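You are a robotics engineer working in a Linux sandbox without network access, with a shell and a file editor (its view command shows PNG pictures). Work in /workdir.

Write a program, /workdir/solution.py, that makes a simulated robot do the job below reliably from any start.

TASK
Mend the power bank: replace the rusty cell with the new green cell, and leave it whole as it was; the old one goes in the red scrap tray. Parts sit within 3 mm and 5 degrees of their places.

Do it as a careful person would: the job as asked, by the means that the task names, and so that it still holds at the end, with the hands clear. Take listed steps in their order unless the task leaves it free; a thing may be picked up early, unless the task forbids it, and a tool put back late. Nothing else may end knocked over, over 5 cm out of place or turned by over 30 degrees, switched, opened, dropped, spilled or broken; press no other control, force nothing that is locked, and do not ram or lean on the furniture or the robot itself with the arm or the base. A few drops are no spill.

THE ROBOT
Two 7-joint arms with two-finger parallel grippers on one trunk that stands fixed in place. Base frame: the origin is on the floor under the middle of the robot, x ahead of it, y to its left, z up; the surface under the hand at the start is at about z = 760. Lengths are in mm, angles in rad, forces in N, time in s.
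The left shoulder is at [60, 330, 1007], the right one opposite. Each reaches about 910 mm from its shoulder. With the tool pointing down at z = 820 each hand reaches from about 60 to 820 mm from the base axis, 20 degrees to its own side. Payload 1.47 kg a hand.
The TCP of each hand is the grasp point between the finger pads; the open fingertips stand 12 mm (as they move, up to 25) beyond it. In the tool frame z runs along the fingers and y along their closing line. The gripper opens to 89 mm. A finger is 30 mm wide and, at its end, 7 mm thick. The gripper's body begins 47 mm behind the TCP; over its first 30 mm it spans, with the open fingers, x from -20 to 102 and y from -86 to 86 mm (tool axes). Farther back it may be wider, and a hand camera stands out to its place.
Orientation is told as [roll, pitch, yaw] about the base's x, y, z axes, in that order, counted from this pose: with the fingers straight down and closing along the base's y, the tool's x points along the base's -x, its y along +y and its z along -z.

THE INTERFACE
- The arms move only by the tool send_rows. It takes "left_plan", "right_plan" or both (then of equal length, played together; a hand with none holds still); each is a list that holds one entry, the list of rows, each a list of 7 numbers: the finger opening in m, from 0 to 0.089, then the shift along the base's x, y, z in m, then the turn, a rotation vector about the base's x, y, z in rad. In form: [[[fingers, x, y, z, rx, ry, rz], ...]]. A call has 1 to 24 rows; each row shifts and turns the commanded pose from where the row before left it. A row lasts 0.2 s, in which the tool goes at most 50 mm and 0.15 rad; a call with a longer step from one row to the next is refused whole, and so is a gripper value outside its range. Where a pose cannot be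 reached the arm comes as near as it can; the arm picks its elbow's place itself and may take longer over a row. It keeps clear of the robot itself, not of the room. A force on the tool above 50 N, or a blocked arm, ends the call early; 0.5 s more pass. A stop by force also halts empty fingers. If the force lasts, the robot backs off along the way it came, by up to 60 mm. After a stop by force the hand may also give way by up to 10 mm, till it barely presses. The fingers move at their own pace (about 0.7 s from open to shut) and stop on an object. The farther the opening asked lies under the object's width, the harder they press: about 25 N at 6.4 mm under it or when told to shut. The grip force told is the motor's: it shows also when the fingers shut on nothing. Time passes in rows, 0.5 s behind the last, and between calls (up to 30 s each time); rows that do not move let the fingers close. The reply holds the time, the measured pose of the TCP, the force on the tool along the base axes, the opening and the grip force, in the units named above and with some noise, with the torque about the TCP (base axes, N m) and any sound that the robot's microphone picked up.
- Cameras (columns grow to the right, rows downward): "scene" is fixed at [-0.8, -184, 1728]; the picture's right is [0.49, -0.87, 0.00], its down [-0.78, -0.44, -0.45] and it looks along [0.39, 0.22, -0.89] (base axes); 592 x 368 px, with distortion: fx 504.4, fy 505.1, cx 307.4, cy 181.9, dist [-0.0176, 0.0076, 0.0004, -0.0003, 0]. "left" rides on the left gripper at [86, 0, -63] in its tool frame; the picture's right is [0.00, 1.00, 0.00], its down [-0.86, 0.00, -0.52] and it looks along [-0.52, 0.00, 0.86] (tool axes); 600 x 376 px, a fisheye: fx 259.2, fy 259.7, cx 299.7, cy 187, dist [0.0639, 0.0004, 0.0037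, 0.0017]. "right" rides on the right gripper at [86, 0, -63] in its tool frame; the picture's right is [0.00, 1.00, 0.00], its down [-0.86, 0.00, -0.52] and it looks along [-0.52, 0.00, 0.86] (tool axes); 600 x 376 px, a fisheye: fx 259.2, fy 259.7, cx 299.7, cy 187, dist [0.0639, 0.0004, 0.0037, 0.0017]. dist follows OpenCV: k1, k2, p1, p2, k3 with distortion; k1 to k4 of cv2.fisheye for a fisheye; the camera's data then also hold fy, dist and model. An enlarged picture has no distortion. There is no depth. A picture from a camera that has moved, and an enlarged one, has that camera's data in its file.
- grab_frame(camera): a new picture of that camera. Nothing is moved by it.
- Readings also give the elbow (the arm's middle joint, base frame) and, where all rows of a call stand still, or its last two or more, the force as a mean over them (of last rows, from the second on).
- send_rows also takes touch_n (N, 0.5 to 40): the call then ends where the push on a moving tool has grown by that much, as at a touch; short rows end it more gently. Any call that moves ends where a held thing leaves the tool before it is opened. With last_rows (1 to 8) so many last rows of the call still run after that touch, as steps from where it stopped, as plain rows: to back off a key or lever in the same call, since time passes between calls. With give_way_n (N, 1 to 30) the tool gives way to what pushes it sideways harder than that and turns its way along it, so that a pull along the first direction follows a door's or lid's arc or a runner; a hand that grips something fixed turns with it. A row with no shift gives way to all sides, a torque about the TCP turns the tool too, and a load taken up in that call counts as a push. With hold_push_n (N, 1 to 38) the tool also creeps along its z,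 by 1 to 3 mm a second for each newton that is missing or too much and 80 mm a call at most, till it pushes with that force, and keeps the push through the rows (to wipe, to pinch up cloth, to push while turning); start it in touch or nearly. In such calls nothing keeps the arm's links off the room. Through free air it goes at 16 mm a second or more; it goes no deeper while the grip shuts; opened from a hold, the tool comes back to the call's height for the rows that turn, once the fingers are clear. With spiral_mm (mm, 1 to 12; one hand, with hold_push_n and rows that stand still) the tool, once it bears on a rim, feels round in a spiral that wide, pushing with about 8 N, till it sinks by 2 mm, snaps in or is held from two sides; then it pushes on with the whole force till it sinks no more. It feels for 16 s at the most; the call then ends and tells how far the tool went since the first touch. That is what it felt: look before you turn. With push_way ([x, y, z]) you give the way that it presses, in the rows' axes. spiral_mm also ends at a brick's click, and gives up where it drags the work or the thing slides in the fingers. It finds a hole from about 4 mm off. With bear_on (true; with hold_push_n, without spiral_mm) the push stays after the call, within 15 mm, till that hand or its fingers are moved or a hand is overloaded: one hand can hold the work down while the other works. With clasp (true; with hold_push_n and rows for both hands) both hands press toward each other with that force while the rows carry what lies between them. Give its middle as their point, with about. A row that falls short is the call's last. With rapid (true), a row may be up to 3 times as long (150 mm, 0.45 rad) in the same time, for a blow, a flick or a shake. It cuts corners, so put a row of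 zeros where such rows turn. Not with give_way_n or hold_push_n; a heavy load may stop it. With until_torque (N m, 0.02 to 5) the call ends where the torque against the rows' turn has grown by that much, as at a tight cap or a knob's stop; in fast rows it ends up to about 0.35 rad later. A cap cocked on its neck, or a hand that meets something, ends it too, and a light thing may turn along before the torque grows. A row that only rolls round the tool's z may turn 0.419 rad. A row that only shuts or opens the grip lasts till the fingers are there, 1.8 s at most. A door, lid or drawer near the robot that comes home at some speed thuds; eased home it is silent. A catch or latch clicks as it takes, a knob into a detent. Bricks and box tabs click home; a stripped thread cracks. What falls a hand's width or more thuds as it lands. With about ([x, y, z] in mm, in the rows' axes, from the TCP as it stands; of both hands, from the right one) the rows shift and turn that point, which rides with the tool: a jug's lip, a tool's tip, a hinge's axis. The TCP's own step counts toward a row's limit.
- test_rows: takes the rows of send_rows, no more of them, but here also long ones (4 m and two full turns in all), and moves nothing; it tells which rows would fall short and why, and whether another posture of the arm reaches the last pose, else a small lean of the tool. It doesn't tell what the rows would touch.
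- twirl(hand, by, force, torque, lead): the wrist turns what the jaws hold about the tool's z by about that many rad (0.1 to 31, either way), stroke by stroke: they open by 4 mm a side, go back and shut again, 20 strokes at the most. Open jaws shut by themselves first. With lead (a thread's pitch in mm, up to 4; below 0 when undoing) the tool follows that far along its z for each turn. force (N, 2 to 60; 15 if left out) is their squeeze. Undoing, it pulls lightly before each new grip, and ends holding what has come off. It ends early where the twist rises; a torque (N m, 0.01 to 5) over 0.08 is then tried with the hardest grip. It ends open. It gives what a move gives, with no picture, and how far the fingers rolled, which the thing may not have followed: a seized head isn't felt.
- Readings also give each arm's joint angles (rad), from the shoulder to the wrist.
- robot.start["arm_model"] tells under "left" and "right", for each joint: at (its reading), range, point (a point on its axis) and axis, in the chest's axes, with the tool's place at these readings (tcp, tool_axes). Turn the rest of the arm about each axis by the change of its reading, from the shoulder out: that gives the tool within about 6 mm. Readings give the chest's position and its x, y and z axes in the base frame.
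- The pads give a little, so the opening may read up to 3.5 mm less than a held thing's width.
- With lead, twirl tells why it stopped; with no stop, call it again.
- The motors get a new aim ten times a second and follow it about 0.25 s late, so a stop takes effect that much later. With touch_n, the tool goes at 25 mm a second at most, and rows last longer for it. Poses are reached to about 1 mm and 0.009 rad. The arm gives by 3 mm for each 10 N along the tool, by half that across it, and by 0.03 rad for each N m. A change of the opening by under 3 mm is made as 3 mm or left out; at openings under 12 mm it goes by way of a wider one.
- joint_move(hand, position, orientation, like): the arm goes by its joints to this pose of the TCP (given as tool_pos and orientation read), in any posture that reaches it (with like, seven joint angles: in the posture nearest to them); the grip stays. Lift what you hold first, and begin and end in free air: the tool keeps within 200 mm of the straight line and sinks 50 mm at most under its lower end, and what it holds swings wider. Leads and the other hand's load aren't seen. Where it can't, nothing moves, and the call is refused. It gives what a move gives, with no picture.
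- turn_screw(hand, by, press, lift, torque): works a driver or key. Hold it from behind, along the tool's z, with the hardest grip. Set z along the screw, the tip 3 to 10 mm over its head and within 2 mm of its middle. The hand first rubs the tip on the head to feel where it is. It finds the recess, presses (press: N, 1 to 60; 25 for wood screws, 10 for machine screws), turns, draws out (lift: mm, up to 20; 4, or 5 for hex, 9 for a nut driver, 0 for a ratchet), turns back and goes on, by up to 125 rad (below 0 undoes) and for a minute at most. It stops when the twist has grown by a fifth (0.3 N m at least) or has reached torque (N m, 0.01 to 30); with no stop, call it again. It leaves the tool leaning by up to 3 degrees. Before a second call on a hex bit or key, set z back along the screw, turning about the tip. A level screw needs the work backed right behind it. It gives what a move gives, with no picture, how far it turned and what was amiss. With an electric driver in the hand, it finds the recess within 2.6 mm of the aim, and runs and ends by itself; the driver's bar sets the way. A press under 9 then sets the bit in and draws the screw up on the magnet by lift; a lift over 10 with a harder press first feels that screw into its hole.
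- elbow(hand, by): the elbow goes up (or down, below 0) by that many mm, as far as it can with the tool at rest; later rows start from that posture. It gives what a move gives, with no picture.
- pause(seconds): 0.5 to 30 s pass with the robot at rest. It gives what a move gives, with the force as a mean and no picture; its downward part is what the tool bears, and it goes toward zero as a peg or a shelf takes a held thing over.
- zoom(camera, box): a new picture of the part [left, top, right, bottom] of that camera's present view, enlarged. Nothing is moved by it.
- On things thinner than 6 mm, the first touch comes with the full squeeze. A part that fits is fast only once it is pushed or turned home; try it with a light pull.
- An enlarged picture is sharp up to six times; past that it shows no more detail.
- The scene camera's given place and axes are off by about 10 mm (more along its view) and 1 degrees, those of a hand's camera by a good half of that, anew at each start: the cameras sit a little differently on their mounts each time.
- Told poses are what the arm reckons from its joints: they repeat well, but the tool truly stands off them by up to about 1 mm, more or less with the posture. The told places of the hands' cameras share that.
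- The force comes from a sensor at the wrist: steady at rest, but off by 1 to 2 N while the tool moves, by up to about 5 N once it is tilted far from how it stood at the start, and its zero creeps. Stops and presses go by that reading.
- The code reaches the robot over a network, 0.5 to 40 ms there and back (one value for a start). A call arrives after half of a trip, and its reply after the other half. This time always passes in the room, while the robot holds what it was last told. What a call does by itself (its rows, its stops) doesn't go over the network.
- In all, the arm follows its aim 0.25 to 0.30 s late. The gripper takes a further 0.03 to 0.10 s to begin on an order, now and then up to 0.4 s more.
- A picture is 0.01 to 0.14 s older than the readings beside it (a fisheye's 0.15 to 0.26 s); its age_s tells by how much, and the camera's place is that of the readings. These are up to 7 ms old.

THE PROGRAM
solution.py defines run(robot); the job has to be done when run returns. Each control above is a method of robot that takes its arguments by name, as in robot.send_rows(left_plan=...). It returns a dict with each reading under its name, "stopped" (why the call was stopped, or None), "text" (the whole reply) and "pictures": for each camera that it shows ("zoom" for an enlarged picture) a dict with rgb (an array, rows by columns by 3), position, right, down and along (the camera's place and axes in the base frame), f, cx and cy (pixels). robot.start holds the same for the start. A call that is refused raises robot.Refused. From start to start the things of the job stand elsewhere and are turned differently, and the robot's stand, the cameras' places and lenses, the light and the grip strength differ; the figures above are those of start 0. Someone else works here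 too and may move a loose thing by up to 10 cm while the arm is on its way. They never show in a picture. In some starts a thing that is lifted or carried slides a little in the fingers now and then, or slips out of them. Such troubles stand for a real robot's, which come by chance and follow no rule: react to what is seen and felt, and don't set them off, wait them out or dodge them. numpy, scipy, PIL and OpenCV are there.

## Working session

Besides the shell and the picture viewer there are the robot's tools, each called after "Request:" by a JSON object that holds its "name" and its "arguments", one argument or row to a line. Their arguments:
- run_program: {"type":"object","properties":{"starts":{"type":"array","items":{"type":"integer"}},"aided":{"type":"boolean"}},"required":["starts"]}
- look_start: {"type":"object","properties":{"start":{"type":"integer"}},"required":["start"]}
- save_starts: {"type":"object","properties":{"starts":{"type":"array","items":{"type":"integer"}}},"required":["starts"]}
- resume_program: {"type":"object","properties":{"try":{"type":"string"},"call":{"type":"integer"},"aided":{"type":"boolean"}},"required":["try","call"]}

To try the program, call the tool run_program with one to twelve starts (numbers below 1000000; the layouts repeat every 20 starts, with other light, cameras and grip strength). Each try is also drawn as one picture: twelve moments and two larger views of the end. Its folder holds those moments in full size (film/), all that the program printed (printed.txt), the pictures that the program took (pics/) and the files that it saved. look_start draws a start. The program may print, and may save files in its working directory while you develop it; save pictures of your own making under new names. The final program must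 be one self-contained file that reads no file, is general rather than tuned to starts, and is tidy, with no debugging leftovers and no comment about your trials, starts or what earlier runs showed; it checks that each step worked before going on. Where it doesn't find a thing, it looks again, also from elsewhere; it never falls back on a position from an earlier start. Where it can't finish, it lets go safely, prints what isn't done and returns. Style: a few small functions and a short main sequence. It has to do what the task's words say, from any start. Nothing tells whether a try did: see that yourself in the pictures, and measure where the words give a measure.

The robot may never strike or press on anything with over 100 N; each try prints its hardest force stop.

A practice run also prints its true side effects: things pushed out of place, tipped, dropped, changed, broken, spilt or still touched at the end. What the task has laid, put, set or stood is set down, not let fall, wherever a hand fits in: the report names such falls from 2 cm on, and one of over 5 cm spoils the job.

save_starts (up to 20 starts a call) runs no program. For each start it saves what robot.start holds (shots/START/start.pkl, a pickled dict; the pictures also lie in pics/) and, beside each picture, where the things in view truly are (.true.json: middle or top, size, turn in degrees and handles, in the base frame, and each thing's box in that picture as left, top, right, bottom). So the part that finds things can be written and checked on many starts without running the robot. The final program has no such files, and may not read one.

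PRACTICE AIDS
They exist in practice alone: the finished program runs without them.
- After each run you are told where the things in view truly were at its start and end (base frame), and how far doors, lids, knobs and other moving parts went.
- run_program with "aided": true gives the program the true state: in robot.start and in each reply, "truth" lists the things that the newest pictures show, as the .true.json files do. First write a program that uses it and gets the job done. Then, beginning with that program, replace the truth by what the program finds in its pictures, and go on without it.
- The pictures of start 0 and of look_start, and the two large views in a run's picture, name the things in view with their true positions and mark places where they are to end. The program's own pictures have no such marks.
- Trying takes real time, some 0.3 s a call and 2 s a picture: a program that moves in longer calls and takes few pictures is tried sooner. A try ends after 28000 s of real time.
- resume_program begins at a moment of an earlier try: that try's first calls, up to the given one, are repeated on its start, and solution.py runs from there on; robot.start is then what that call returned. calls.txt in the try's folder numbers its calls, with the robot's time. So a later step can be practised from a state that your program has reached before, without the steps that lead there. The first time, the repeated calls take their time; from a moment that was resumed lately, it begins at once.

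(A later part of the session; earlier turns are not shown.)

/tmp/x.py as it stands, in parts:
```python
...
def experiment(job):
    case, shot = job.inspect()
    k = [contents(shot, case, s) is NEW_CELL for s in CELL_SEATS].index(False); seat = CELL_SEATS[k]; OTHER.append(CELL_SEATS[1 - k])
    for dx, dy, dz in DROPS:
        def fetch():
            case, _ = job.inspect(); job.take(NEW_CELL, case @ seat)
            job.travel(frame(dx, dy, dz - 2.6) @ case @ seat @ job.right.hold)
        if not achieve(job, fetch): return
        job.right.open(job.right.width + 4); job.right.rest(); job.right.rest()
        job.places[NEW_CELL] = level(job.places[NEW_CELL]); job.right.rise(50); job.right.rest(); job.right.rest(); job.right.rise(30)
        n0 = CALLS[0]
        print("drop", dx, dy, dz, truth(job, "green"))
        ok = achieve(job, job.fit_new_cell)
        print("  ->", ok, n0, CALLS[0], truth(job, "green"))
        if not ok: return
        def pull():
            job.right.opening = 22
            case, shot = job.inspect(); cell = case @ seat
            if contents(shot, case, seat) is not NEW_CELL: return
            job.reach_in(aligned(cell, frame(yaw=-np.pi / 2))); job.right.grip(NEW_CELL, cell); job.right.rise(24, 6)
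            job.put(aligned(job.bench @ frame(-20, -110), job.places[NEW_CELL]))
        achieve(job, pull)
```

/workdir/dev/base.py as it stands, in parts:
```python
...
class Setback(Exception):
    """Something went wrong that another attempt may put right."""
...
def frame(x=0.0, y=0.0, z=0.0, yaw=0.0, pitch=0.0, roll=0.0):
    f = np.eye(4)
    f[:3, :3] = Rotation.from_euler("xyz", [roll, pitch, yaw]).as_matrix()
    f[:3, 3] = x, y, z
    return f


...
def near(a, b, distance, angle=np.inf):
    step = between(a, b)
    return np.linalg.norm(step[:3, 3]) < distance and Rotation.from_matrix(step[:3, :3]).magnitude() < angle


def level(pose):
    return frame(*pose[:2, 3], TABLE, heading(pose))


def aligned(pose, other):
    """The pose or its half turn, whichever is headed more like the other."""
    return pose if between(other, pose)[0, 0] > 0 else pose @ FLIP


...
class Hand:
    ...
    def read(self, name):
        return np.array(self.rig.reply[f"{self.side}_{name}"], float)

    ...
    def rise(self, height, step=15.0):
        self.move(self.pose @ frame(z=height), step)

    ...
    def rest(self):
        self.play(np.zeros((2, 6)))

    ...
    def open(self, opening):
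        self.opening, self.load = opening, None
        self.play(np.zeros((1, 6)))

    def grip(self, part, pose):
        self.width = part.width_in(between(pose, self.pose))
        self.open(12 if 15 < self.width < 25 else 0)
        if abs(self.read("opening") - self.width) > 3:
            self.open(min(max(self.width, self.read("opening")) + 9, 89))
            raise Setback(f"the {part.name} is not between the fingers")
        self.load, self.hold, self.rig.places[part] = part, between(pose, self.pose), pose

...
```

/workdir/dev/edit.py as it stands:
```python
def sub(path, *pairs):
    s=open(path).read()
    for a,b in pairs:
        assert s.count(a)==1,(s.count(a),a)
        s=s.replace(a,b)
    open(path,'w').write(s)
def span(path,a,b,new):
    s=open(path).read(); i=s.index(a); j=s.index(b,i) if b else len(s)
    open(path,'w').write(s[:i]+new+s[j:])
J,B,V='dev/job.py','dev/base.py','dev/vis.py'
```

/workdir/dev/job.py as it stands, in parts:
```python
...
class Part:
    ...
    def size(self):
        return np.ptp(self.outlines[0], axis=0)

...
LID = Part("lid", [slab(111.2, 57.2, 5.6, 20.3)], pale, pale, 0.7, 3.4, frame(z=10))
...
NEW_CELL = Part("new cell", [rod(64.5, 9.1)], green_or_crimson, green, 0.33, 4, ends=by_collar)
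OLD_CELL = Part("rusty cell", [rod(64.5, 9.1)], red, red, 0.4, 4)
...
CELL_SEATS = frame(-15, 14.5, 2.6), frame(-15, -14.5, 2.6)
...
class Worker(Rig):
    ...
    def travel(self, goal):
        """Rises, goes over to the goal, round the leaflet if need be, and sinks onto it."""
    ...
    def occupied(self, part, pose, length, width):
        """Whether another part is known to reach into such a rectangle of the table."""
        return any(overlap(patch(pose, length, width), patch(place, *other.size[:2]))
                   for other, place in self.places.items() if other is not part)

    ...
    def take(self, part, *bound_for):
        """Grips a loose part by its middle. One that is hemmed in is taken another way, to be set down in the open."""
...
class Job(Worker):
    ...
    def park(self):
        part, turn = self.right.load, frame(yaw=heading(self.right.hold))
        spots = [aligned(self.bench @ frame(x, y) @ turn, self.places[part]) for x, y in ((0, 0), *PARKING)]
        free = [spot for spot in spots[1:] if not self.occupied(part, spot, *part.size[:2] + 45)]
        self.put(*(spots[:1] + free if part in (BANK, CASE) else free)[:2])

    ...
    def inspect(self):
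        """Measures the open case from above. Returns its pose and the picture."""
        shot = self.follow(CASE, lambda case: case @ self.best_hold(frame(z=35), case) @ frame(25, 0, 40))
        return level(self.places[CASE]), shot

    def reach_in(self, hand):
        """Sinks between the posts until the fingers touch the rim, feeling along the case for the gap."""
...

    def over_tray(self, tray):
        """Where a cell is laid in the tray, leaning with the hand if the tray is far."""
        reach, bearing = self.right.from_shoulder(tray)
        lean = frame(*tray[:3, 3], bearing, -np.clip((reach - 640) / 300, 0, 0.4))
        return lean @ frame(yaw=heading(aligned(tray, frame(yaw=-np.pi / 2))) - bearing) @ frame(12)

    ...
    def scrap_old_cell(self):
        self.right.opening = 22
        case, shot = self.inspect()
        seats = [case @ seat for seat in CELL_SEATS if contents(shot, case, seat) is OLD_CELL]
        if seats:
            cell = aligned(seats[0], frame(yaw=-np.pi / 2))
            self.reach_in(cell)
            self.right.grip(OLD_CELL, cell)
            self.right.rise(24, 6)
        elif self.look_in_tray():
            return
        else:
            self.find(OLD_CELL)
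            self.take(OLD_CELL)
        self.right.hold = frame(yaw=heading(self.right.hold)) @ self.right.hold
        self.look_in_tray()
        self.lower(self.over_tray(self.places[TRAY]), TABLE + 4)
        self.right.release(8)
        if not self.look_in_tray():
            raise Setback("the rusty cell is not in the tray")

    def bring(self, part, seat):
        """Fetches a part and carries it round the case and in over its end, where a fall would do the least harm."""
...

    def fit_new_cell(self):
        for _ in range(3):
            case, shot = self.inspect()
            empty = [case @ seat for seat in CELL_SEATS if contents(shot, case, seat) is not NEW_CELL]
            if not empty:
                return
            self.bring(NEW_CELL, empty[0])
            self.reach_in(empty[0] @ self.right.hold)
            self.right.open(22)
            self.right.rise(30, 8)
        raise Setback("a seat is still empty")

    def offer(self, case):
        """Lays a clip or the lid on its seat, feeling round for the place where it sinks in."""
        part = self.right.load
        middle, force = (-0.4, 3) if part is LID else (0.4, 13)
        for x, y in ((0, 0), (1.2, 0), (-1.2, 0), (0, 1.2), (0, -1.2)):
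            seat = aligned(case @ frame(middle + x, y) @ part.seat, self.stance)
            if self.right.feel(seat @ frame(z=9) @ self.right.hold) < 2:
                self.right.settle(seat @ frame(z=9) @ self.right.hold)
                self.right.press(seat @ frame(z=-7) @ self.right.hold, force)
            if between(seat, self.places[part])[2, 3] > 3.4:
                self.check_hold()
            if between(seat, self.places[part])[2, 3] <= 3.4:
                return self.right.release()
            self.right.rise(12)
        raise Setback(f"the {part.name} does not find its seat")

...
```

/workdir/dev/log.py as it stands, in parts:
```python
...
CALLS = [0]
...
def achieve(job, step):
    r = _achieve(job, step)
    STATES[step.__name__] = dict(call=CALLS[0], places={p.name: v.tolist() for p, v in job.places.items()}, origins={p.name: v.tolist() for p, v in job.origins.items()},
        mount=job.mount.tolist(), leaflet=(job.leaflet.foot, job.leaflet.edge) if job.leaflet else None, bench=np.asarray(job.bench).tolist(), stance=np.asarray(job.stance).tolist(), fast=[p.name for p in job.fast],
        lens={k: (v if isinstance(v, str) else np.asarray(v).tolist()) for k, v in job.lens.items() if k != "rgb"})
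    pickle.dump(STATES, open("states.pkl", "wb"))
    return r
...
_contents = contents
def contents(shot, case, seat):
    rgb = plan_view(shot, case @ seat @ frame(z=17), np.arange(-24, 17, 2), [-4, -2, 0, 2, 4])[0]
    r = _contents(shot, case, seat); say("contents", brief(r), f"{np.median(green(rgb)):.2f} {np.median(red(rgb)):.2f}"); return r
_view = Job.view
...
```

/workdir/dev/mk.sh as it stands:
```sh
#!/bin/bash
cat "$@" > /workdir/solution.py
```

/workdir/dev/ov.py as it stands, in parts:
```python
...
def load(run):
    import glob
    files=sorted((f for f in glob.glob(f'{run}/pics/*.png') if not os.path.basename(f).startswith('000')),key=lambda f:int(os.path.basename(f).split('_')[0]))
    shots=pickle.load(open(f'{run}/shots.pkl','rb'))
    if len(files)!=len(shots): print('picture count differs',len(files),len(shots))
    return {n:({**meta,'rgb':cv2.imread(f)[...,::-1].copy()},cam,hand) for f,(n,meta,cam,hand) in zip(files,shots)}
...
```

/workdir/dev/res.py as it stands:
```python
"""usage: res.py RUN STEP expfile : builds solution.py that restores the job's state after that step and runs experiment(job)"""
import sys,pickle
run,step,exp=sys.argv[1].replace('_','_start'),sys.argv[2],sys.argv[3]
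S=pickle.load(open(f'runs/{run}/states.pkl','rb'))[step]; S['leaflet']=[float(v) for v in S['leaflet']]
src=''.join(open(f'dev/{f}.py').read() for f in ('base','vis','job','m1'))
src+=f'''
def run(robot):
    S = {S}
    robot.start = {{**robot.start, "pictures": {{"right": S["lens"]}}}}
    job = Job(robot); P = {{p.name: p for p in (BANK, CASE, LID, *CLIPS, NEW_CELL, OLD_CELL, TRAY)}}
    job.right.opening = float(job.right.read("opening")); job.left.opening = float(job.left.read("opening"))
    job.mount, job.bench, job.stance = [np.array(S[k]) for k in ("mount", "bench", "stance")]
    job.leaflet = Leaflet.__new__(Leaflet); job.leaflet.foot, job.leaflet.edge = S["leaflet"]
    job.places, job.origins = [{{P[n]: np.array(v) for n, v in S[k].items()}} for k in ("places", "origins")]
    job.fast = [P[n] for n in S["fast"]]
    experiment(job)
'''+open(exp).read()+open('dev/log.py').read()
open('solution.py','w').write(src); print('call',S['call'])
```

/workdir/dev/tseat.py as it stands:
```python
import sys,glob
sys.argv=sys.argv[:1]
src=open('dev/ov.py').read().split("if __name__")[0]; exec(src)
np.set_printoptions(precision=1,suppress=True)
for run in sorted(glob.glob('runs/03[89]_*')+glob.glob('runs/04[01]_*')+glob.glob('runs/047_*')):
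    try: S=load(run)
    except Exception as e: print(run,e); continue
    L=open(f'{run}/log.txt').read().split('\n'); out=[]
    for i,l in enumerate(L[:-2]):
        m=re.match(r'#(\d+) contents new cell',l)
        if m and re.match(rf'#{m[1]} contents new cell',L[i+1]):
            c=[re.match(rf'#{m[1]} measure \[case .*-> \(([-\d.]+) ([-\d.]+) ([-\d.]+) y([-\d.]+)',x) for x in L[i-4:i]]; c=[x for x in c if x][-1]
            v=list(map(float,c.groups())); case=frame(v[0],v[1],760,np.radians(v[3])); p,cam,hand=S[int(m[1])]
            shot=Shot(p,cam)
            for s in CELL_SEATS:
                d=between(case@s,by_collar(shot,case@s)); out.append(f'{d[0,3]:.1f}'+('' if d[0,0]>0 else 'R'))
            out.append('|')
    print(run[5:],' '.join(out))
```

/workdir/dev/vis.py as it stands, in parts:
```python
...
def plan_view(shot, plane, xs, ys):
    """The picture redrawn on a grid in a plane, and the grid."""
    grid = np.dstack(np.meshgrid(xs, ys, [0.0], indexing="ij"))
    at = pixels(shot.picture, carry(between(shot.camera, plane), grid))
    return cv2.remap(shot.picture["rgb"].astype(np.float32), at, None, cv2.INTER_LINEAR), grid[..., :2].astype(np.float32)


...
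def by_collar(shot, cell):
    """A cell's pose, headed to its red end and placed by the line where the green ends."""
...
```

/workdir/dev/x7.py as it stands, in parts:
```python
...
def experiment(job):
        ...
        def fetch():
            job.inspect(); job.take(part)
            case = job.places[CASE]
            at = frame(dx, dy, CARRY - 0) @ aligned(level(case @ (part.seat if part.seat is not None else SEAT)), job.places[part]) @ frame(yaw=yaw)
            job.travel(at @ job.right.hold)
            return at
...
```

```bash
cd /workdir && sed -i "s|    if len(files)!=len(shots): print('picture count differs',len(files),len(shots))|    if len(files)==len(shots)+1: files=files[1:]\n    if len(files)!=len(shots): print('picture count differs',len(files),len(shots))|" dev/ov.py && python dev/tseat.py | tail -1; python dev/ov.py runs/047_start18 35 140 191; grep -n "contents" runs/047_start18/log.txt | head -20
```

```text
047_start18 0.7 -1.1 | 0.9 -0.9 | 0.7 -5.9 | 0.5 -6.1 |
4:#5 contents new cell 0.68 -0.67
5:#5 contents None -0.59 -0.72
21:#37 contents new cell 0.68 -0.67
22:#37 contents new cell 0.69 -0.67
28:#41 contents new cell 0.69 -0.66
50:#91 contents new cell 0.66 -0.66
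51:#91 contents new cell 0.69 -0.66
57:#95 contents new cell 0.69 -0.66
79:#142 contents new cell 0.67 -0.66
80:#142 contents new cell 0.66 -0.64
86:#146 contents new cell 0.65 -0.63
108:#193 contents new cell 0.67 -0.66
109:#193 contents new cell 0.61 -0.60
115:#197 contents new cell 0.61 -0.59
138:#245 contents new cell 0.70 -0.70
139:#245 contents None -0.59 -0.71
191:#285 contents new cell 0.70 -0.70
192:#285 contents None -0.59 -0.71
246:#326 contents new cell 0.72 -0.70
247:#326 contents None -0.59 -0.71Traceback (most recent call last):
  File "/workdir/dev/ov.py", line 22, in <module>
    p,cam,_=S[n]; im=p['rgb'].copy()
            ~^^^
KeyError: 35
```

```bash
cd /workdir && python - <<'E'
exec(open('dev/edit.py').read())
sub(J,("""        self.right.opening = 22
        case, shot = self.inspect()
        seats = [case @ seat for seat in CELL_SEATS if contents(shot, case, seat) is OLD_CELL]
        if seats:
            cell = aligned(seats[0], frame(yaw=-np.pi / 2))
            self.reach_in(cell)
            self.right.grip(OLD_CELL, cell)
            self.right.rise(24, 6)
""","""        case, shot = self.inspect()
        seats = [case @ seat for seat in CELL_SEATS if contents(shot, case @ seat) is OLD_CELL]
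        if seats:
            self.lift_out(OLD_CELL, seats[0])
"""),
("""    def over_tray(self""","""    def lift_out(self, cell, seat):
        seat, self.right.opening = aligned(seat, frame(yaw=-np.pi / 2)), 22
        self.reach_in(seat)
        self.right.grip(cell, seat)
        self.right.rise(24, 6)

    def over_tray(self"""),
("def contents(shot, case, seat):","def contents(shot, seat):"),
("plan_view(shot, case @ seat @ frame(z=17)","plan_view(shot, seat @ frame(z=17)"))
span(J,"    def fit_new_cell(self","    def offer(self",'''    def fit_new_cell(self):
        for _ in range(4):
            case, shot = self.inspect()
            seats = [case @ seat for seat in CELL_SEATS]
            empty = [seat for seat in seats if contents(shot, seat) is not NEW_CELL]
            askew = [seat for seat in seats if not near(by_collar(shot, seat), seat, 3.5, 1)]
            if empty:
                self.bring(NEW_CELL, empty[0])
                self.reach_in(empty[0] @ self.right.hold)
                self.right.open(22)
                self.right.rise(30, 8)
            elif askew:
                self.lift_out(NEW_CELL, askew[0])
                self.park()
            else:
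                return
        raise Setback("the cells are not both seated")

''')
sub('dev/log.py',("""def contents(shot, case, seat):
    rgb = plan_view(shot, case @ seat @ frame(z=17)""","""def contents(shot, seat):
    rgb = plan_view(shot, seat @ frame(z=17)"""),("_contents(shot, case, seat)","_contents(shot, seat)"))
sub('dev/x8.py',("contents(shot, case, s)","contents(shot, case @ s)"),("contents(shot, case, seat)","contents(shot, case @ seat)"))
E
cat > /tmp/e.py <<'E'
DROPS = [(0, 8, 35), (0, 15, 35), (0, 24, 35), (0, 55, 35), (0, 75, 35)]
E
cat /tmp/e.py dev/x8.py > /tmp/x.py; python dev/res.py 041_18 scrap_old_cell /tmp/x.py
```

```text
call 157
```

Request:
{"name": "resume_program", "arguments": {
  "try": "041_start18",
  "call": 157,
  "aided": true
}}

```text
start 18: the program ran to its end; ended at 759 s after 477 calls; force stops 0; side effects: none; picture: runs/048_start18/film.png
truly, at the start (base frame, mm): power bank case middle [599.0, -92.0, 773.0], turned -89.0 degrees; green cell middle [497.0, 122.0, 769.0], turned 143.0 degrees; power bank lid middle [599.0, -92.0, 780.0], turned -89.0 degrees; red scrap tray top [487.0, 275.0, 764.0], turned -101.0 degrees; cell rest middle [481.0, 40.0, 766.0], turned -112.0 degrees; leaflet middle [654.0, 240.0, 893.0], turned -90.0 degrees; red scrap tray middle [487.0, 275.0, 772.0], turned -101.0 degrees; suction cup middle [800.0, -110.0, 781.0], turned 90.0 degrees
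truly, at the end (base frame, mm): power bank case middle [496.0, -210.0, 773.0], turned -88.0 degrees; green cell middle [602.0, -230.0, 769.0], turned -90.0 degrees; green cell middle [510.0, -195.0, 772.0], turned -88.0 degrees; cell clip middle [587.0, -331.0, 763.0], turned -90.0 degrees; cell clip middle [587.0, -411.0, 763.0], turned -90.0 degrees; power bank lid middle [492.0, -371.0, 770.0], turned -89.0 degrees; rusty cell middle [483.0, 257.0, 773.0], turned -101.0 degrees; red scrap tray top [487.0, 275.0, 764.0], turned -101.0 degrees; suction cup middle [800.0, -110.0, 781.0], turned 90.0 degrees; cell rest middle [481.0, 40.0, 766.0], turned -112.0 degrees; red scrap tray middle [487.0, 275.0, 772.0], turned -101.0 degrees
drop 0 8 35 [([-15, -15, 12], 1, 9)]
  -> True 28 34 [([-15, -14, 12], 0, 9)]
drop 0 15 35 [([-27, -14, 20], 358, 21)]
  -> True 81 141 [([-15, -15, 12], 360, 9)]
drop 0 24 35 [([-25, -16, 20], 2, 17)]
  -> True 186 248 [([-14, -14, 12], 359, 9)]
drop 0 55 35 [([-68, -13, 20], 358, 23)]
fit_new_cell: the new cell was hemmed in
  -> True 295 354 [([-15, -15, 12], 360, 27)]
drop 0 75 35 [([-88, -10, 9], 360, 22)]
fit_new_cell: the new cell was hemmed in
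  -> True 397 454 [([-15, -14, 12], 2, 9)]
```

```bash
cd /workdir && cat > /tmp/e.py <<'E'
KEY, RANGE = "lid", 205
DROPS = [(LID, dx, dy, yaw) for dx, dy, yaw in ((0,95,0),(0,70,0),(0,45,0),(0,25,0),(0,10,0),(0,0,0),(120,0,0))]
E
sed 's/frame(dx, dy, CARRY - 0)/frame(dx, dy, CARRY - 10)/' dev/x7.py | cat /tmp/e.py - > /tmp/x.py; python dev/res.py 041_18 fit_clips /tmp/x.py
```

```text
call 286
```

Request:
{"name": "resume_program", "arguments": {
  "try": "041_start18",
  "call": 286,
  "aided": true
}}

```text
start 18: the program ran to its end; ended at 683 s after 265 calls; force stops 0; side effects: none; picture: runs/049_start18/film.png
truly, at the start (base frame, mm): power bank case middle [599.0, -92.0, 773.0], turned -89.0 degrees; green cell middle [497.0, 122.0, 769.0], turned 143.0 degrees; power bank lid middle [599.0, -92.0, 780.0], turned -89.0 degrees; red scrap tray top [487.0, 275.0, 764.0], turned -101.0 degrees; cell rest middle [481.0, 40.0, 766.0], turned -112.0 degrees; leaflet middle [654.0, 240.0, 893.0], turned -90.0 degrees; red scrap tray middle [487.0, 275.0, 772.0], turned -101.0 degrees; suction cup middle [800.0, -110.0, 781.0], turned 90.0 degrees
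truly, at the end (base frame, mm): power bank case middle [498.0, -208.0, 773.0], turned -90.0 degrees; power bank lid middle [498.0, -196.0, 781.0], turned -90.0 degrees; rusty cell middle [483.0, 257.0, 773.0], turned -101.0 degrees; red scrap tray top [487.0, 275.0, 764.0], turned -101.0 degrees; cell rest middle [481.0, 40.0, 766.0], turned -112.0 degrees; red scrap tray middle [487.0, 275.0, 772.0], turned -101.0 degrees
   got 0 16 [] (498.2 -207.6 760.0 y-90.7 p-0.0)
drop 0 95 0 [([-80, -2, 21], 180, 11)]   got 22 42 [] (498.2 -207.9 760.0 y-90.6 p-0.0)
drop 0 70 0 [([-69, 0, 21], 1, 11)]   got 48 91 [' was hemmed in'] (497.9 -207.6 760.0 y-90.5 p-0.0)
drop 0 45 0 [([-41, 0, 23], 180, 9)]   got 97 118 [] (498.4 -207.5 760.0 y-90.6 p-0.0)
drop 0 25 0 [([-24, -1, 20], 180, 0)]   got 124 143 [] (498.4 -207.5 760.0 y89.3 p-0.0)
drop 0 10 0 [([12, 1, 21], 1, 2)]   FAILED 149 265 ['case is nowhere to b', 'case is nowhere to b', 'case is nowhere to b', 'case is nowhere to b'] (498.4 -207.5 760.0 y89.3 p-0.0)
```

```bash
cd /workdir && cat > /tmp/x.py <<'E'
def experiment(job):
    for dy in (10, 3, 16):
        def fetch():
            if job.occupied(LID, job.places[LID], *LID.size[:2]):
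                job.take(LID); job.park()
            case = job.inspect()[0]; job.take(LID)
            job.travel(frame(0, dy, 25) @ aligned(case @ LID.seat, job.places[LID]) @ job.right.hold)
        n0 = CALLS[0]
        print(achieve(job, fetch), n0, CALLS[0])
        job.right.open(job.right.width + 4); job.right.rest(); job.right.rest()
        job.places[LID] = level(job.places[LID]); job.right.rise(30)
    print(achieve(job, job.fit_lid), CALLS[0])
    print(achieve(job, job.put_back), CALLS[0])
E
python dev/res.py 041_18 fit_clips /tmp/x.py
```

```text
call 286
```

Request:
{"name": "resume_program", "arguments": {
  "try": "041_start18",
  "call": 286,
  "aided": true
}}

```text
start 18: the program ran to its end; ended at 590 s after 198 calls; force stops 0; side effects: none; picture: runs/050_start18/film.png
truly, at the start (base frame, mm): power bank case middle [599.0, -92.0, 773.0], turned -89.0 degrees; green cell middle [497.0, 122.0, 769.0], turned 143.0 degrees; power bank lid middle [599.0, -92.0, 780.0], turned -89.0 degrees; red scrap tray top [487.0, 275.0, 764.0], turned -101.0 degrees; cell rest middle [481.0, 40.0, 766.0], turned -112.0 degrees; leaflet middle [654.0, 240.0, 893.0], turned -90.0 degrees; red scrap tray middle [487.0, 275.0, 772.0], turned -101.0 degrees; suction cup middle [800.0, -110.0, 781.0], turned 90.0 degrees
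truly, at the end (base frame, mm): power bank case middle [599.0, -93.0, 773.0], turned -89.0 degrees; power bank lid middle [599.0, -93.0, 780.0], turned -89.0 degrees; rusty cell middle [483.0, 257.0, 773.0], turned -101.0 degrees; red scrap tray top [487.0, 275.0, 764.0], turned -101.0 degrees; cell rest middle [481.0, 40.0, 766.0], turned -112.0 degrees; suction cup middle [800.0, -110.0, 781.0], turned 90.0 degrees; leaflet middle [654.0, 240.0, 893.0], turned -90.0 degrees; warming plate middle [835.0, 150.0, 794.0], turned 90.0 degrees; red scrap tray middle [487.0, 275.0, 772.0], turned -101.0 degrees; magnifying glass middle [995.0, 60.0, 769.0], turned 98.0 degrees
True 0 17
True 21 69
True 73 112
True 177
True 198
```

```bash
cd /workdir && cp -r dev /tmp/dev_bak6 && dev/mk.sh dev/base.py dev/vis.py dev/job.py dev/m1.py dev/log.py && python -c "import solution" && rm -f log.txt && cat dev/rep.py
```

```text
import sys,glob,re
pat=sys.argv[2] if len(sys.argv)>2 else r"RAISED|left the tool|Error"
for run in sorted(glob.glob(f'runs/{sys.argv[1]}_*'),key=lambda r:int(r.split('start')[1])):
    print('==',run[5:]); last=None
    for l in open(run+'/log.txt'):
        if re.search(pat,l):
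            n=l.split()[0]
            if 'RAISED' in l and n==last: continue
            if 'RAISED' in l: last=n
            print(l.strip().replace('; the commanded pose is now the measured one','').replace(' p-0.0','').replace(' p0.0','')[:170])
```

Request:
{"name": "run_program", "arguments": {
  "starts": [62,63,64,65,66,67,68,69,70,71],
  "aided": true
}}

```text
start 62: the program ran to its end; ended at 462 s after 366 calls; force stops 0; side effects: none; picture: runs/051_start62/film.png
truly, at the start (base frame, mm): power bank case middle [462.0, -157.0, 773.0], turned -93.0 degrees; green cell middle [572.0, -263.0, 769.0], turned -76.0 degrees; power bank lid middle [462.0, -157.0, 780.0], turned -93.0 degrees; red scrap tray top [414.0, 172.0, 764.0], turned -78.0 degrees; cell rest middle [457.0, -8.0, 766.0], turned -98.0 degrees; leaflet middle [604.0, 190.0, 893.0], turned -90.0 degrees; red scrap tray middle [414.0, 172.0, 772.0], turned -78.0 degrees; warming plate middle [785.0, 100.0, 794.0], turned 90.0 degrees; suction cup middle [750.0, -160.0, 781.0], turned 90.0 degrees
truly, at the end (base frame, mm): power bank case middle [462.0, -157.0, 773.0], turned -93.0 degrees; green cell middle [449.0, -142.0, 772.0], turned -93.0 degrees; power bank lid middle [462.0, -157.0, 780.0], turned -93.0 degrees; rusty cell middle [417.0, 159.0, 773.0], turned -77.0 degrees; red scrap tray top [414.0, 172.0, 764.0], turned -78.0 degrees; cell rest middle [457.0, -8.0, 766.0], turned -98.0 degrees; suction cup middle [750.0, -160.0, 781.0], turned 90.0 degrees; red scrap tray middle [414.0, 172.0, 772.0], turned -78.0 degrees; leaflet middle [604.0, 190.0, 893.0], turned -90.0 degrees; warming plate middle [785.0, 100.0, 794.0], turned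 90.0 degrees
truly, parts that move: screwdriver swivel cap turns from 0 (shut) to 360 (open) degrees: -0 at the start, -0 to -0 on the way, -0 at the end
fit_new_cell: the new cell is not between the fingers
The power bank is mended.

start 63: the program ran to its end; ended at 473 s after 361 calls; force stops 0; side effects: none; picture: runs/051_start63/film.png
truly, at the start (base frame, mm): power bank case middle [375.0, -283.0, 773.0], turned -42.0 degrees; green cell middle [272.0, -99.0, 769.0], turned -128.0 degrees; power bank lid middle [375.0, -283.0, 780.0], turned -42.0 degrees; red scrap tray top [327.0, 80.0, 764.0], turned -90.0 degrees; leaflet middle [484.0, 90.0, 893.0], turned -90.0 degrees; cell rest middle [335.0, -69.0, 766.0], turned -103.0 degrees; red scrap tray middle [327.0, 80.0, 772.0], turned -90.0 degrees; warming plate middle [685.0, 0.0, 794.0], turned 90.0 degrees; suction cup middle [650.0, -260.0, 781.0], turned 90.0 degrees
truly, at the end (base frame, mm): power bank case middle [375.0, -283.0, 773.0], turned -42.0 degrees; green cell middle [354.0, -284.0, 772.0], turned -42.0 degrees; power bank lid middle [375.0, -283.0, 780.0], turned -42.0 degrees; rusty cell middle [328.0, 67.0, 773.0], turned -89.0 degrees; red scrap tray top [327.0, 80.0, 764.0], turned -90.0 degrees; cell rest middle [335.0, -69.0, 766.0], turned -103.0 degrees; suction cup middle [650.0, -260.0, 781.0], turned 90.0 degrees; leaflet middle [484.0, 90.0, 893.0], turned -90.0 degrees; red scrap tray middle [327.0, 80.0, 772.0], turned -90.0 degrees; warming plate middle [685.0, 0.0, 794.0], turned 90.0 degrees
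truly, parts that move: screwdriver swivel cap turns from 0 (shut) to 360 (open) degrees: -0 at the start, -0 to -0 on the way, -0 at the end
fit_new_cell: the new cell slipped out of the fingers
The power bank is mended.

start 64: the program ran to its end; ended at 523 s after 401 calls; force stops 0; side effects: none; picture: runs/051_start64/film.png
truly, at the start (base frame, mm): power bank case middle [513.0, -93.0, 773.0], turned -108.0 degrees; green cell middle [694.0, -102.0, 769.0], turned -147.0 degrees; power bank lid middle [513.0, -93.0, 780.0], turned -108.0 degrees; red scrap tray top [477.0, 270.0, 764.0], turned -93.0 degrees; cell rest middle [448.0, 118.0, 766.0], turned -105.0 degrees; leaflet middle [644.0, 233.0, 893.0], turned -89.0 degrees; red scrap tray middle [477.0, 270.0, 772.0], turned -93.0 degrees
truly, at the end (base frame, mm): power bank case middle [513.0, -92.0, 773.0], turned -109.0 degrees; green cell middle [505.0, -74.0, 772.0], turned -109.0 degrees; power bank lid middle [513.0, -92.0, 780.0], turned -109.0 degrees; rusty cell middle [482.0, 254.0, 773.0], turned -91.0 degrees; red scrap tray top [477.0, 272.0, 764.0], turned -93.0 degrees; cell rest middle [448.0, 118.0, 766.0], turned -105.0 degrees; suction cup middle [800.0, -110.0, 781.0], turned 90.0 degrees; leaflet middle [644.0, 233.0, 893.0], turned -89.0 degrees; red scrap tray middle [477.0, 272.0, 772.0], turned -93.0 degrees; warming plate middle [835.0, 150.0, 794.0], turned 90.0 degrees
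truly, parts that move: screwdriver swivel cap turns from 0 (shut) to 360 (open) degrees: -0 at the start, -0 to -0 on the way, -0 at the end
fit_new_cell: the new cell slipped out of the fingers
fit_lid: the lid slipped out of the fingers
The power bank is mended.

start 65: the program ran to its end; ended at 435 s after 332 calls; force stops 0; side effects: none; picture: runs/051_start65/film.png
truly, at the start (base frame, mm): power bank case middle [553.0, -263.0, 773.0], turned -42.0 degrees; green cell middle [418.0, -257.0, 769.0], turned -131.0 degrees; power bank lid middle [553.0, -263.0, 780.0], turned -42.0 degrees; red scrap tray top [356.0, 139.0, 764.0], turned -86.0 degrees; leaflet middle [552.0, 138.0, 893.0], turned -91.0 degrees; cell rest middle [375.0, -56.0, 766.0], turned -55.0 degrees; red scrap tray middle [356.0, 139.0, 772.0], turned -86.0 degrees; warming plate middle [735.0, 50.0, 794.0], turned 90.0 degrees
truly, at the end (base frame, mm): power bank case middle [552.0, -263.0, 773.0], turned -42.0 degrees; green cell middle [531.0, -263.0, 772.0], turned -42.0 degrees; power bank lid middle [552.0, -263.0, 780.0], turned -42.0 degrees; rusty cell middle [357.0, 127.0, 773.0], turned -86.0 degrees; red scrap tray top [357.0, 139.0, 764.0], turned -86.0 degrees; suction cup middle [700.0, -210.0, 781.0], turned 90.0 degrees; cell rest middle [375.0, -56.0, 766.0], turned -55.0 degrees; warming plate middle [735.0, 50.0, 794.0], turned 90.0 degrees; leaflet middle [552.0, 138.0, 893.0], turned -91.0 degrees; magnifying glass middle [895.0, -40.0, 769.0], turned 98.0 degrees
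truly, parts that move: screwdriver swivel cap turns from 0 (shut) to 360 (open) degrees: -0 at the start, -0 to -0 on the way, -0 at the end
The power bank is mended.

start 66: the program ran to its end; ended at 470 s after 368 calls; force stops 0; side effects: none; picture: runs/051_start66/film.png
truly, at the start (base frame, mm): power bank case middle [493.0, -204.0, 773.0], turned -68.0 degrees; green cell middle [389.0, -94.0, 769.0], turned 59.0 degrees; power bank lid middle [493.0, -204.0, 780.0], turned -68.0 degrees; red scrap tray top [363.0, 255.0, 764.0], turned -82.0 degrees; leaflet middle [540.0, 178.0, 893.0], turned -89.0 degrees; cell rest middle [369.0, 18.0, 766.0], turned -121.0 degrees; red scrap tray middle [363.0, 255.0, 772.0], turned -82.0 degrees; warming plate middle [735.0, 150.0, 794.0], turned 90.0 degrees; suction cup middle [700.0, -110.0, 781.0], turned 90.0 degrees
truly, at the end (base frame, mm): power bank case middle [493.0, -204.0, 773.0], turned -69.0 degrees; green cell middle [474.0, -195.0, 772.0], turned -69.0 degrees; power bank lid middle [493.0, -204.0, 780.0], turned -69.0 degrees; rusty cell middle [369.0, 243.0, 773.0], turned -82.0 degrees; red scrap tray top [364.0, 256.0, 764.0], turned -82.0 degrees; suction cup middle [700.0, -110.0, 781.0], turned 90.0 degrees; cell rest middle [369.0, 18.0, 766.0], turned -121.0 degrees; leaflet middle [540.0, 178.0, 893.0], turned -89.0 degrees; red scrap tray middle [364.0, 256.0, 772.0], turned -82.0 degrees; warming plate middle [735.0, 150.0, 794.0], turned 90.0 degrees
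truly, parts that move: screwdriver swivel cap turns from 0 (shut) to 360 (open) degrees: -0 at the start, -0 to -0 on the way, -0 at the end
The power bank is mended.

start 67: the program ran to its end; ended at 518 s after 395 calls; force stops 0; side effects: none; picture: runs/051_start67/film.png
truly, at the start (base frame, mm): power bank case middle [423.0, -142.0, 773.0], turned -143.0 degrees; green cell middle [566.0, -229.0, 769.0], turned -112.0 degrees; power bank lid middle [423.0, -142.0, 780.0], turned -143.0 degrees; red scrap tray top [412.0, 166.0, 764.0], turned -101.0 degrees; leaflet middle [584.0, 151.0, 893.0], turned -90.0 degrees; red scrap tray middle [412.0, 166.0, 772.0], turned -101.0 degrees; cell rest middle [420.0, -9.0, 766.0], turned -102.0 degrees; warming plate middle [785.0, 50.0, 794.0], turned 90.0 degrees; warming plate cord middle [772.0, 255.0, 767.0]
truly, at the end (base frame, mm): power bank case middle [423.0, -142.0, 773.0], turned -144.0 degrees; green cell middle [426.0, -122.0, 772.0], turned -144.0 degrees; power bank lid middle [423.0, -142.0, 780.0], turned -144.0 degrees; rusty cell middle [410.0, 154.0, 773.0], turned -104.0 degrees; red scrap tray top [413.0, 166.0, 764.0], turned -101.0 degrees; cell rest middle [420.0, -9.0, 766.0], turned -102.0 degrees; leaflet middle [584.0, 151.0, 893.0], turned -90.0 degrees; red scrap tray middle [413.0, 166.0, 772.0], turned -101.0 degrees; suction cup middle [750.0, -210.0, 781.0], turned 90.0 degrees; warming plate middle [785.0, 50.0, 794.0], turned 90.0 degrees
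truly, parts that move: screwdriver swivel cap turns from 0 (shut) to 360 (open) degrees: -0 at the start, -0 to -0 on the way, -0 at the end
The power bank is mended.

start 68: the program ran to its end; ended at 510 s after 397 calls; force stops 0; side effects: none; picture: runs/051_start68/film.png
truly, at the start (base frame, mm): power bank case middle [533.0, -227.0, 773.0], turned -81.0 degrees; green cell middle [457.0, -116.0, 769.0], turned -29.0 degrees; power bank lid middle [533.0, -227.0, 780.0], turned -81.0 degrees; red scrap tray top [454.0, 129.0, 764.0], turned -90.0 degrees; leaflet middle [645.0, 109.0, 893.0], turned -89.0 degrees; cell rest middle [439.0, -23.0, 766.0], turned -81.0 degrees; red scrap tray middle [454.0, 129.0, 772.0], turned -90.0 degrees
truly, at the end (base frame, mm): power bank case middle [533.0, -227.0, 773.0], turned -81.0 degrees; green cell middle [517.0, -215.0, 772.0], turned -81.0 degrees; power bank lid middle [533.0, -227.0, 780.0], turned -81.0 degrees; rusty cell middle [451.0, 116.0, 773.0], turned -90.0 degrees; red scrap tray top [455.0, 129.0, 764.0], turned -90.0 degrees; cell rest middle [439.0, -23.0, 766.0], turned -81.0 degrees; suction cup middle [800.0, -210.0, 781.0], turned 90.0 degrees; leaflet middle [645.0, 109.0, 893.0], turned -89.0 degrees; red scrap tray middle [455.0, 129.0, 772.0], turned -90.0 degrees; warming plate middle [835.0, 50.0, 794.0], turned 90.0 degrees
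truly, parts that move: screwdriver swivel cap turns from 0 (shut) to 360 (open) degrees: -0 at the start, -0 to -0 on the way, -0 at the end
fit_clips: the end clip slipped out of the fingers
fit_clips: the end clip was hemmed in
The power bank is mended.

start 69: the program ran to its end; ended at 485 s after 373 calls; force stops 0; side effects: none; picture: runs/051_start69/film.png
truly, at the start (base frame, mm): power bank case middle [327.0, -242.0, 773.0], turned -88.0 degrees; green cell middle [518.0, -328.0, 769.0], turned 44.0 degrees; power bank lid middle [327.0, -242.0, 780.0], turned -88.0 degrees; red scrap tray top [324.0, 88.0, 764.0], turned -87.0 degrees; leaflet middle [495.0, 111.0, 893.0], turned -88.0 degrees; cell rest middle [339.0, -74.0, 766.0], turned -114.0 degrees; red scrap tray middle [324.0, 88.0, 772.0], turned -87.0 degrees; warming plate middle [685.0, 0.0, 794.0], turned 90.0 degrees; suction cup middle [650.0, -260.0, 781.0], turned 90.0 degrees
truly, at the end (base frame, mm): power bank case middle [328.0, -242.0, 773.0], turned -88.0 degrees; green cell middle [312.0, -227.0, 772.0], turned -88.0 degrees; power bank lid middle [328.0, -242.0, 780.0], turned -88.0 degrees; rusty cell middle [325.0, 76.0, 773.0], turned -87.0 degrees; red scrap tray top [324.0, 90.0, 764.0], turned -87.0 degrees; cell rest middle [339.0, -74.0, 766.0], turned -114.0 degrees; suction cup middle [650.0, -260.0, 781.0], turned 90.0 degrees; red scrap tray middle [324.0, 90.0, 772.0], turned -87.0 degrees; leaflet middle [495.0, 111.0, 893.0], turned -88.0 degrees
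truly, parts that move: screwdriver swivel cap turns from 0 (shut) to 360 (open) degrees: -0 at the start, -0 to -0 on the way, -0 at the end
fit_clips: the middle clip slipped out of the fingers
The power bank is mended.

start 70: the program ran to its end; ended at 461 s after 369 calls; force stops 0; side effects: none; picture: runs/051_start70/film.png
truly, at the start (base frame, mm): power bank case middle [557.0, -206.0, 773.0], turned -77.0 degrees; green cell middle [496.0, -37.0, 769.0], turned -85.0 degrees; power bank lid middle [557.0, -206.0, 780.0], turned -77.0 degrees; red scrap tray top [411.0, 262.0, 764.0], turned -99.0 degrees; cell rest middle [406.0, 85.0, 766.0], turned -91.0 degrees; leaflet middle [594.0, 251.0, 893.0], turned -88.0 degrees; red scrap tray middle [411.0, 262.0, 772.0], turned -99.0 degrees
truly, at the end (base frame, mm): power bank case middle [557.0, -206.0, 773.0], turned -77.0 degrees; green cell middle [540.0, -195.0, 772.0], turned -77.0 degrees; power bank lid middle [557.0, -206.0, 780.0], turned -77.0 degrees; rusty cell middle [409.0, 239.0, 773.0], turned -100.0 degrees; red scrap tray top [411.0, 263.0, 764.0], turned -99.0 degrees; suction cup middle [750.0, -110.0, 781.0], turned 90.0 degrees; cell rest middle [406.0, 85.0, 766.0], turned -91.0 degrees; red scrap tray middle [411.0, 263.0, 772.0], turned -99.0 degrees; warming plate middle [785.0, 150.0, 794.0], turned 90.0 degrees
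truly, parts that move: screwdriver swivel cap turns from 0 (shut) to 360 (open) degrees: -0 at the start, -0 to -0 on the way, -0 at the end
fit_clips: the end clip is not between the fingers
The power bank is mended.

start 71: the program ran to its end; ended at 571 s after 431 calls; force stops 0; side effects: none; picture: runs/051_start71/film.png
truly, at the start (base frame, mm): power bank case middle [561.0, -136.0, 773.0], turned -135.0 degrees; green cell middle [336.0, -68.0, 769.0], turned -6.0 degrees; power bank lid middle [561.0, -136.0, 780.0], turned -135.0 degrees; red scrap tray top [370.0, 181.0, 764.0], turned -92.0 degrees; leaflet middle [554.0, 190.0, 893.0], turned -90.0 degrees; cell rest middle [392.0, 17.0, 766.0], turned -105.0 degrees; red scrap tray middle [370.0, 181.0, 772.0], turned -92.0 degrees; warming plate middle [735.0, 100.0, 794.0], turned 90.0 degrees; suction cup middle [700.0, -160.0, 781.0], turned 90.0 degrees
truly, at the end (base frame, mm): power bank case middle [561.0, -137.0, 773.0], turned -135.0 degrees; green cell middle [561.0, -116.0, 772.0], turned -134.0 degrees; power bank lid middle [561.0, -137.0, 780.0], turned -135.0 degrees; rusty cell middle [369.0, 170.0, 773.0], turned -93.0 degrees; red scrap tray top [370.0, 182.0, 764.0], turned -92.0 degrees; suction cup middle [700.0, -160.0, 781.0], turned 90.0 degrees; cell rest middle [392.0, 17.0, 766.0], turned -105.0 degrees; warming plate middle [735.0, 100.0, 794.0], turned 90.0 degrees; leaflet middle [554.0, 190.0, 893.0], turned -90.0 degrees; magnifying glass middle [895.0, 10.0, 769.0], turned 98.0 degrees; red scrap tray middle [370.0, 182.0, 772.0], turned -92.0 degrees
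truly, parts that move: screwdriver swivel cap turns from 0 (shut) to 360 (open) degrees: -0 at the start, -0 to -0 on the way, -0 at the end
fit_new_cell: the new cell slipped out of the fingers
fit_lid: the lid slipped out of the fingers
The power bank is mended.
```

```bash
cd /workdir && python dev/rep.py 051 | cut -c1-150; cat dev/story.py | head -20
```

```text
== 051_start62
#178 grip [new cell (571.6 -262.9 760.0 y-74.7)] RAISED the new cell is not between the fingers
== 051_start63
#178 reply 272.6 ['stopped in row 5 (right hand): the held thing left the tool'] [394.6, -343.6, 825.2]
#178 travel [(395.6 -343.9 825.0 y-89.7)] RAISED the new cell slipped out of the fingers
== 051_start64
#184 reply 275.5 ['stopped in row 2 (right hand): the held thing left the tool'] [693.4, -102.4, 824.8]
#184 travel [(556.9 -123.5 824.4 y-90.7)] RAISED the new cell slipped out of the fingers
#330 reply 443.1 ['stopped in row 7 (right hand): the held thing left the tool'] [575.2, -102.1, 820.2]
#330 travel [(576.5 -102.2 820.2 y88.2)] RAISED the lid slipped out of the fingers
== 051_start65
== 051_start66
== 051_start67
== 051_start68
#260 reply 349.3 ['stopped in row 5 (right hand): the held thing left the tool'] [494.4, -270.5, 818.7]
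#260 travel [(477.0 -270.3 818.0 y90.9)] RAISED the end clip slipped out of the fingers
#290 take [end clip (477.7 -306.1 781.5 y-89.1)] RAISED the end clip was hemmed in
== 051_start69
#213 reply 311.3 ['stopped in row 4 (right hand): the held thing left the tool'] [423.7, -271.2, 818.6]
#213 travel [(423.1 -271.1 818.4 y89.4)] RAISED the middle clip slipped out of the fingers
== 051_start70
#261 grip [end clip (528.4 -322.2 760.0 y-90.4)] RAISED the end clip is not between the fingers
== 051_start71
#221 reply 337.1 ['stopped in row 5 (right hand): the held thing left the tool'] [468.4, -173.8, 824.3]
#221 travel [(469.1 -161.7 824.2 y90.0)] RAISED the new cell slipped out of the fingers
#359 reply 486.5 ['stopped in row 1 (right hand): the held thing left the tool'] [485.8, -376.2, 820.0]
#359 travel [(486.7 -258.6 819.7 y-90.7)] RAISED the lid slipped out of the fingers
"""story.py RUN FROM TO part : short account of one part"""
import sys,re
run,a,b,key=sys.argv[1].replace('_','_start'),int(sys.argv[2]),int(sys.argv[3]),sys.argv[4]
name={'green':'new cell','rusty':'rusty cell'}.get(key,key); last=None; prev=None
for l in open(f'runs/{run}/log.txt'):
    m=re.match(r'#(\d+) (.*)',l)
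    if not m or not a<=int(m[1])<=b: continue
    t=m[2]
    if t.startswith('truth'):
        s='; '.join(x for x in t[6:].split('; ') if x.startswith((key,'case')))
        if s!=last: print('#'+m[1],'T',s); last=s
    elif re.match('CHAOS|grip|feel|press |find|lower|check_hold|turn_over|inhand',t) or ('RAISED' in t and prev!=m[1]) or (t.startswith('measure') and name in t[:22] and ('None' not in t or len(sys.argv)>5)) or 'heard' in t or 'force on' in t:
        if 'RAISED' in t:
            if prev==m[1]: continue
            prev=m[1]
        print('#'+m[1],re.sub(r' p-?0\.[0-4]| F\[.*| r\(.*','',t)[:150])
```

```bash
cd /workdir && python dev/story.py 051_62 160 200 green; echo; python dev/story.py 051_70 245 285 clip; echo;  python dev/story.py 051_68 250 300 clip
```

```text
#161 T case [441 -387 773] -90/0; green [572 -263 769] -76/36
#165 T case [441 -387 773] -90/0; green [572 -263 769] -76/36; green [456 -372 772] -89/9
#169 T case [441 -387 773] -90/0; green [572 -263 769] -76/36
#169 measure [new cell (570.2 -266.1 760.0 y105.8)] 3 -> (571.6 -262.9 760.0 y-74.7) 0.64 0.53 0.62 0.55 0.54 0.73 0.71 0.56
#176 feel [(571.6 -262.9 789.2 y105.3) 3] -> 1.0
#178 grip [new cell (571.6 -262.9 760.0 y-74.7)] RAISED the new cell is not between the fingers
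#183 T case [441 -387 773] -90/0; green [591 -337 769] -81/109; green [456 -372 772] -89/9
#187 T case [441 -387 773] -90/0; green [591 -337 769] -81/109
#189 T case [441 -387 773] -90/0; green [591 -337 769] -81/109; green [456 -372 772] -89/9
#189 measure [new cell (450.8 -369.2 760.0 y90.0)] 3 -> (452.1 -373.8 760.0 y-90.7) 0.78 0.78
#189 measure [new cell (590.4 -330.7 760.0 y98.9)] 3 -> (590.9 -336.6 760.0 y-81.0) 0.72 0.80
#189 measure [new cell (472.6 -365.6 780.0 y90.9)] 4 -> (453.3 -373.4 761.2 y-89.4) 0.37 0.81
#191 measure [new cell (590.9 -336.6 760.0 y-81.0)] 3 -> (591.1 -336.3 760.0 y-80.9) 0.94 0.94
#191 find [new cell] -> (590.9 -336.6 760.0 y-81.0) 
#194 measure [new cell (590.9 -336.6 760.0 y-81.0)] 3 -> (591.1 -336.6 760.0 y-80.9) 0.77 0.72

#248 T case [439 -202 773] -90/0; clip [439 -208 785] -91/0
#252 T case [439 -202 773] -90/0; clip [529 -322 763] -90/0
#252 measure [end clip (528.8 -321.3 760.0 y-90.3)] 3 -> (528.4 -322.2 760.0 y-90.4) 1.00 0.99 0.55 1.00 0.99 0.27
#259 feel [(528.4 -322.2 783.5 y89.6) 3] -> 0.7
#261 grip [end clip (528.4 -322.2 760.0 y-90.4)] RAISED the end clip is not between the fingers
#266 T case [439 -202 773] -90/0; clip [439 -208 785] -91/0
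#270 T case [439 -202 773] -90/0; clip [533 -271 763] -89/0
#272 T case [439 -202 773] -90/0; clip [533 -271 763] -89/0; clip [439 -208 785] -91/0
#272 measure [end clip (533.2 -272.5 760.0 y90.0)] 3 -> (533.3 -272.2 760.0 y90.5) 1.00 1.00 0.55 1.00 1.00 0.43
#274 measure [end clip (533.3 -272.2 760.0 y90.5)] 3 -> (532.9 -271.6 760.0 y90.7) 1.00 0.99 0.48 1.00 0.99 0.21
#274 find [end clip] -> (533.3 -272.2 760.0 y-89.5) 
#279 measure [end clip (533.3 -272.2 760.0 y-89.5)] 3 -> (532.8 -271.4 760.0 y-89.3) 1.00 0.99 0.47 1.00 0.17 0.17
#284 feel [(532.8 -271.4 783.5 y90.7) 3] -> -0.1
#285 grip [end clip (532.8 -271.4 760.0 y-89.3)] -> None

#250 feel [(574.8 -463.8 783.5 y90.1) 3] -> -0.7
#251 grip [end clip (574.8 -463.8 760.0 y-89.9)] -> None
#256 T case [478 -342 773] -89/0; clip [568 -304 799] -90/1; clip [478 -348 785] -89/0
#256 inhand end clip [  0.4  -0.1 -19.9] yaw -1 tilt 1 hold (0.8 -0.0 23.0 y180.0)
#258 T case [478 -342 773] -89/0; clip [568 -304 799] -90/1
#258 inhand end clip [  0.4  -0.1 -19.9] yaw -1 tilt 1 hold (0.8 -0.0 23.0 y180.0)
#258 measure [end clip (567.9 -303.6 795.9 y-89.2)] 1 -> (567.9 -304.2 795.9 y-89.2) 0.61 0.79 0.42 0.61 0.79 0.42
#258 check_hold [] ->  (0.2 0.0 23.0 y180.0)
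#260 travel [(477.0 -270.3 818.0 y90.9)] RAISED the end clip slipped out of the fingers
#266 T case [478 -342 773] -89/0; clip [530 -270 763] -87/0; clip [478 -348 785] -89/0
#270 T case [478 -342 773] -89/0; clip [530 -270 763] -87/0
#272 T case [478 -342 773] -89/0; clip [530 -270 763] -87/0; clip [478 -348 785] -89/0
#272 measure [end clip (473.9 -358.9 760.0 y92.5)] 3 -> (477.0 -359.1 760.0 y92.7) 0.83 0.88 0.54 0.91 0.86 0.36
#272 measure [end clip (522.0 -269.5 760.0 y90.0)] 3 -> (529.9 -269.3 760.0 y90.5) 0.75 0.76 0.00 0.91 0.91 0.30
#272 measure [end clip (478.3 -347.6 780.0 y-87.8)] 4 -> (478.5 -347.8 780.7 y-87.8) 1.00 1.00 1.00 0.76
#276 measure [end clip (478.5 -347.8 780.7 y-87.8)] 4 -> (478.3 -347.8 781.3 y-87.9) 1.00 0.99 0.99 0.86
#279 measure [end clip (476.2 -353.5 760.0 y90.0)] 3 -> (477.6 -353.9 760.0 y90.1) 0.93 0.93 0.57 0.93 0.93 0.32
#279 measure [end clip (529.5 -269.0 760.0 y93.0)] 3 -> (529.7 -268.9 760.0 y93.0) 1.00 1.00 0.29 1.00 1.00 0.39
#279 measure [end clip (478.3 -347.6 780.0 y-89.1)] 4 -> (478.6 -346.9 781.4 y-89.2) 1.00 1.00 1.00 1.00
#279 measure [end clip (528.6 -268.9 780.0 y-87.0)] 4 -> (530.0 -268.9 756.7 y-86.8) 1.00 1.00 1.00 1.00
#281 measure [end clip (529.7 -268.9 760.0 y93.0)] 3 -> (529.4 -269.4 760.0 y93.1) 1.00 1.00 0.26 1.00 1.00 0.00
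#281 find [end clip] -> (529.7 -268.9 760.0 y-87.0) 
#285 measure [end clip (529.7 -268.9 760.0 y-87.0)] 3 -> (529.5 -269.8 760.0 y-86.8) 1.00 1.00 0.25 1.00 1.00 0.15
#288 feel [(529.5 -269.8 785.8 y-176.8)] -> -0.1
#290 grip [end clip (529.5 -269.8 760.9 y-86.8)] -> None
#290 take [end clip (477.7 -306.1 781.5 y-89.1)] RAISED the end clip was hemmed in
#295 feel [(574.8 -463.4 773.7 y-90.0)] -> 13.0
#295 lower [(575.5 -463.0 760.0 y0.0)] -> 1.0 
```

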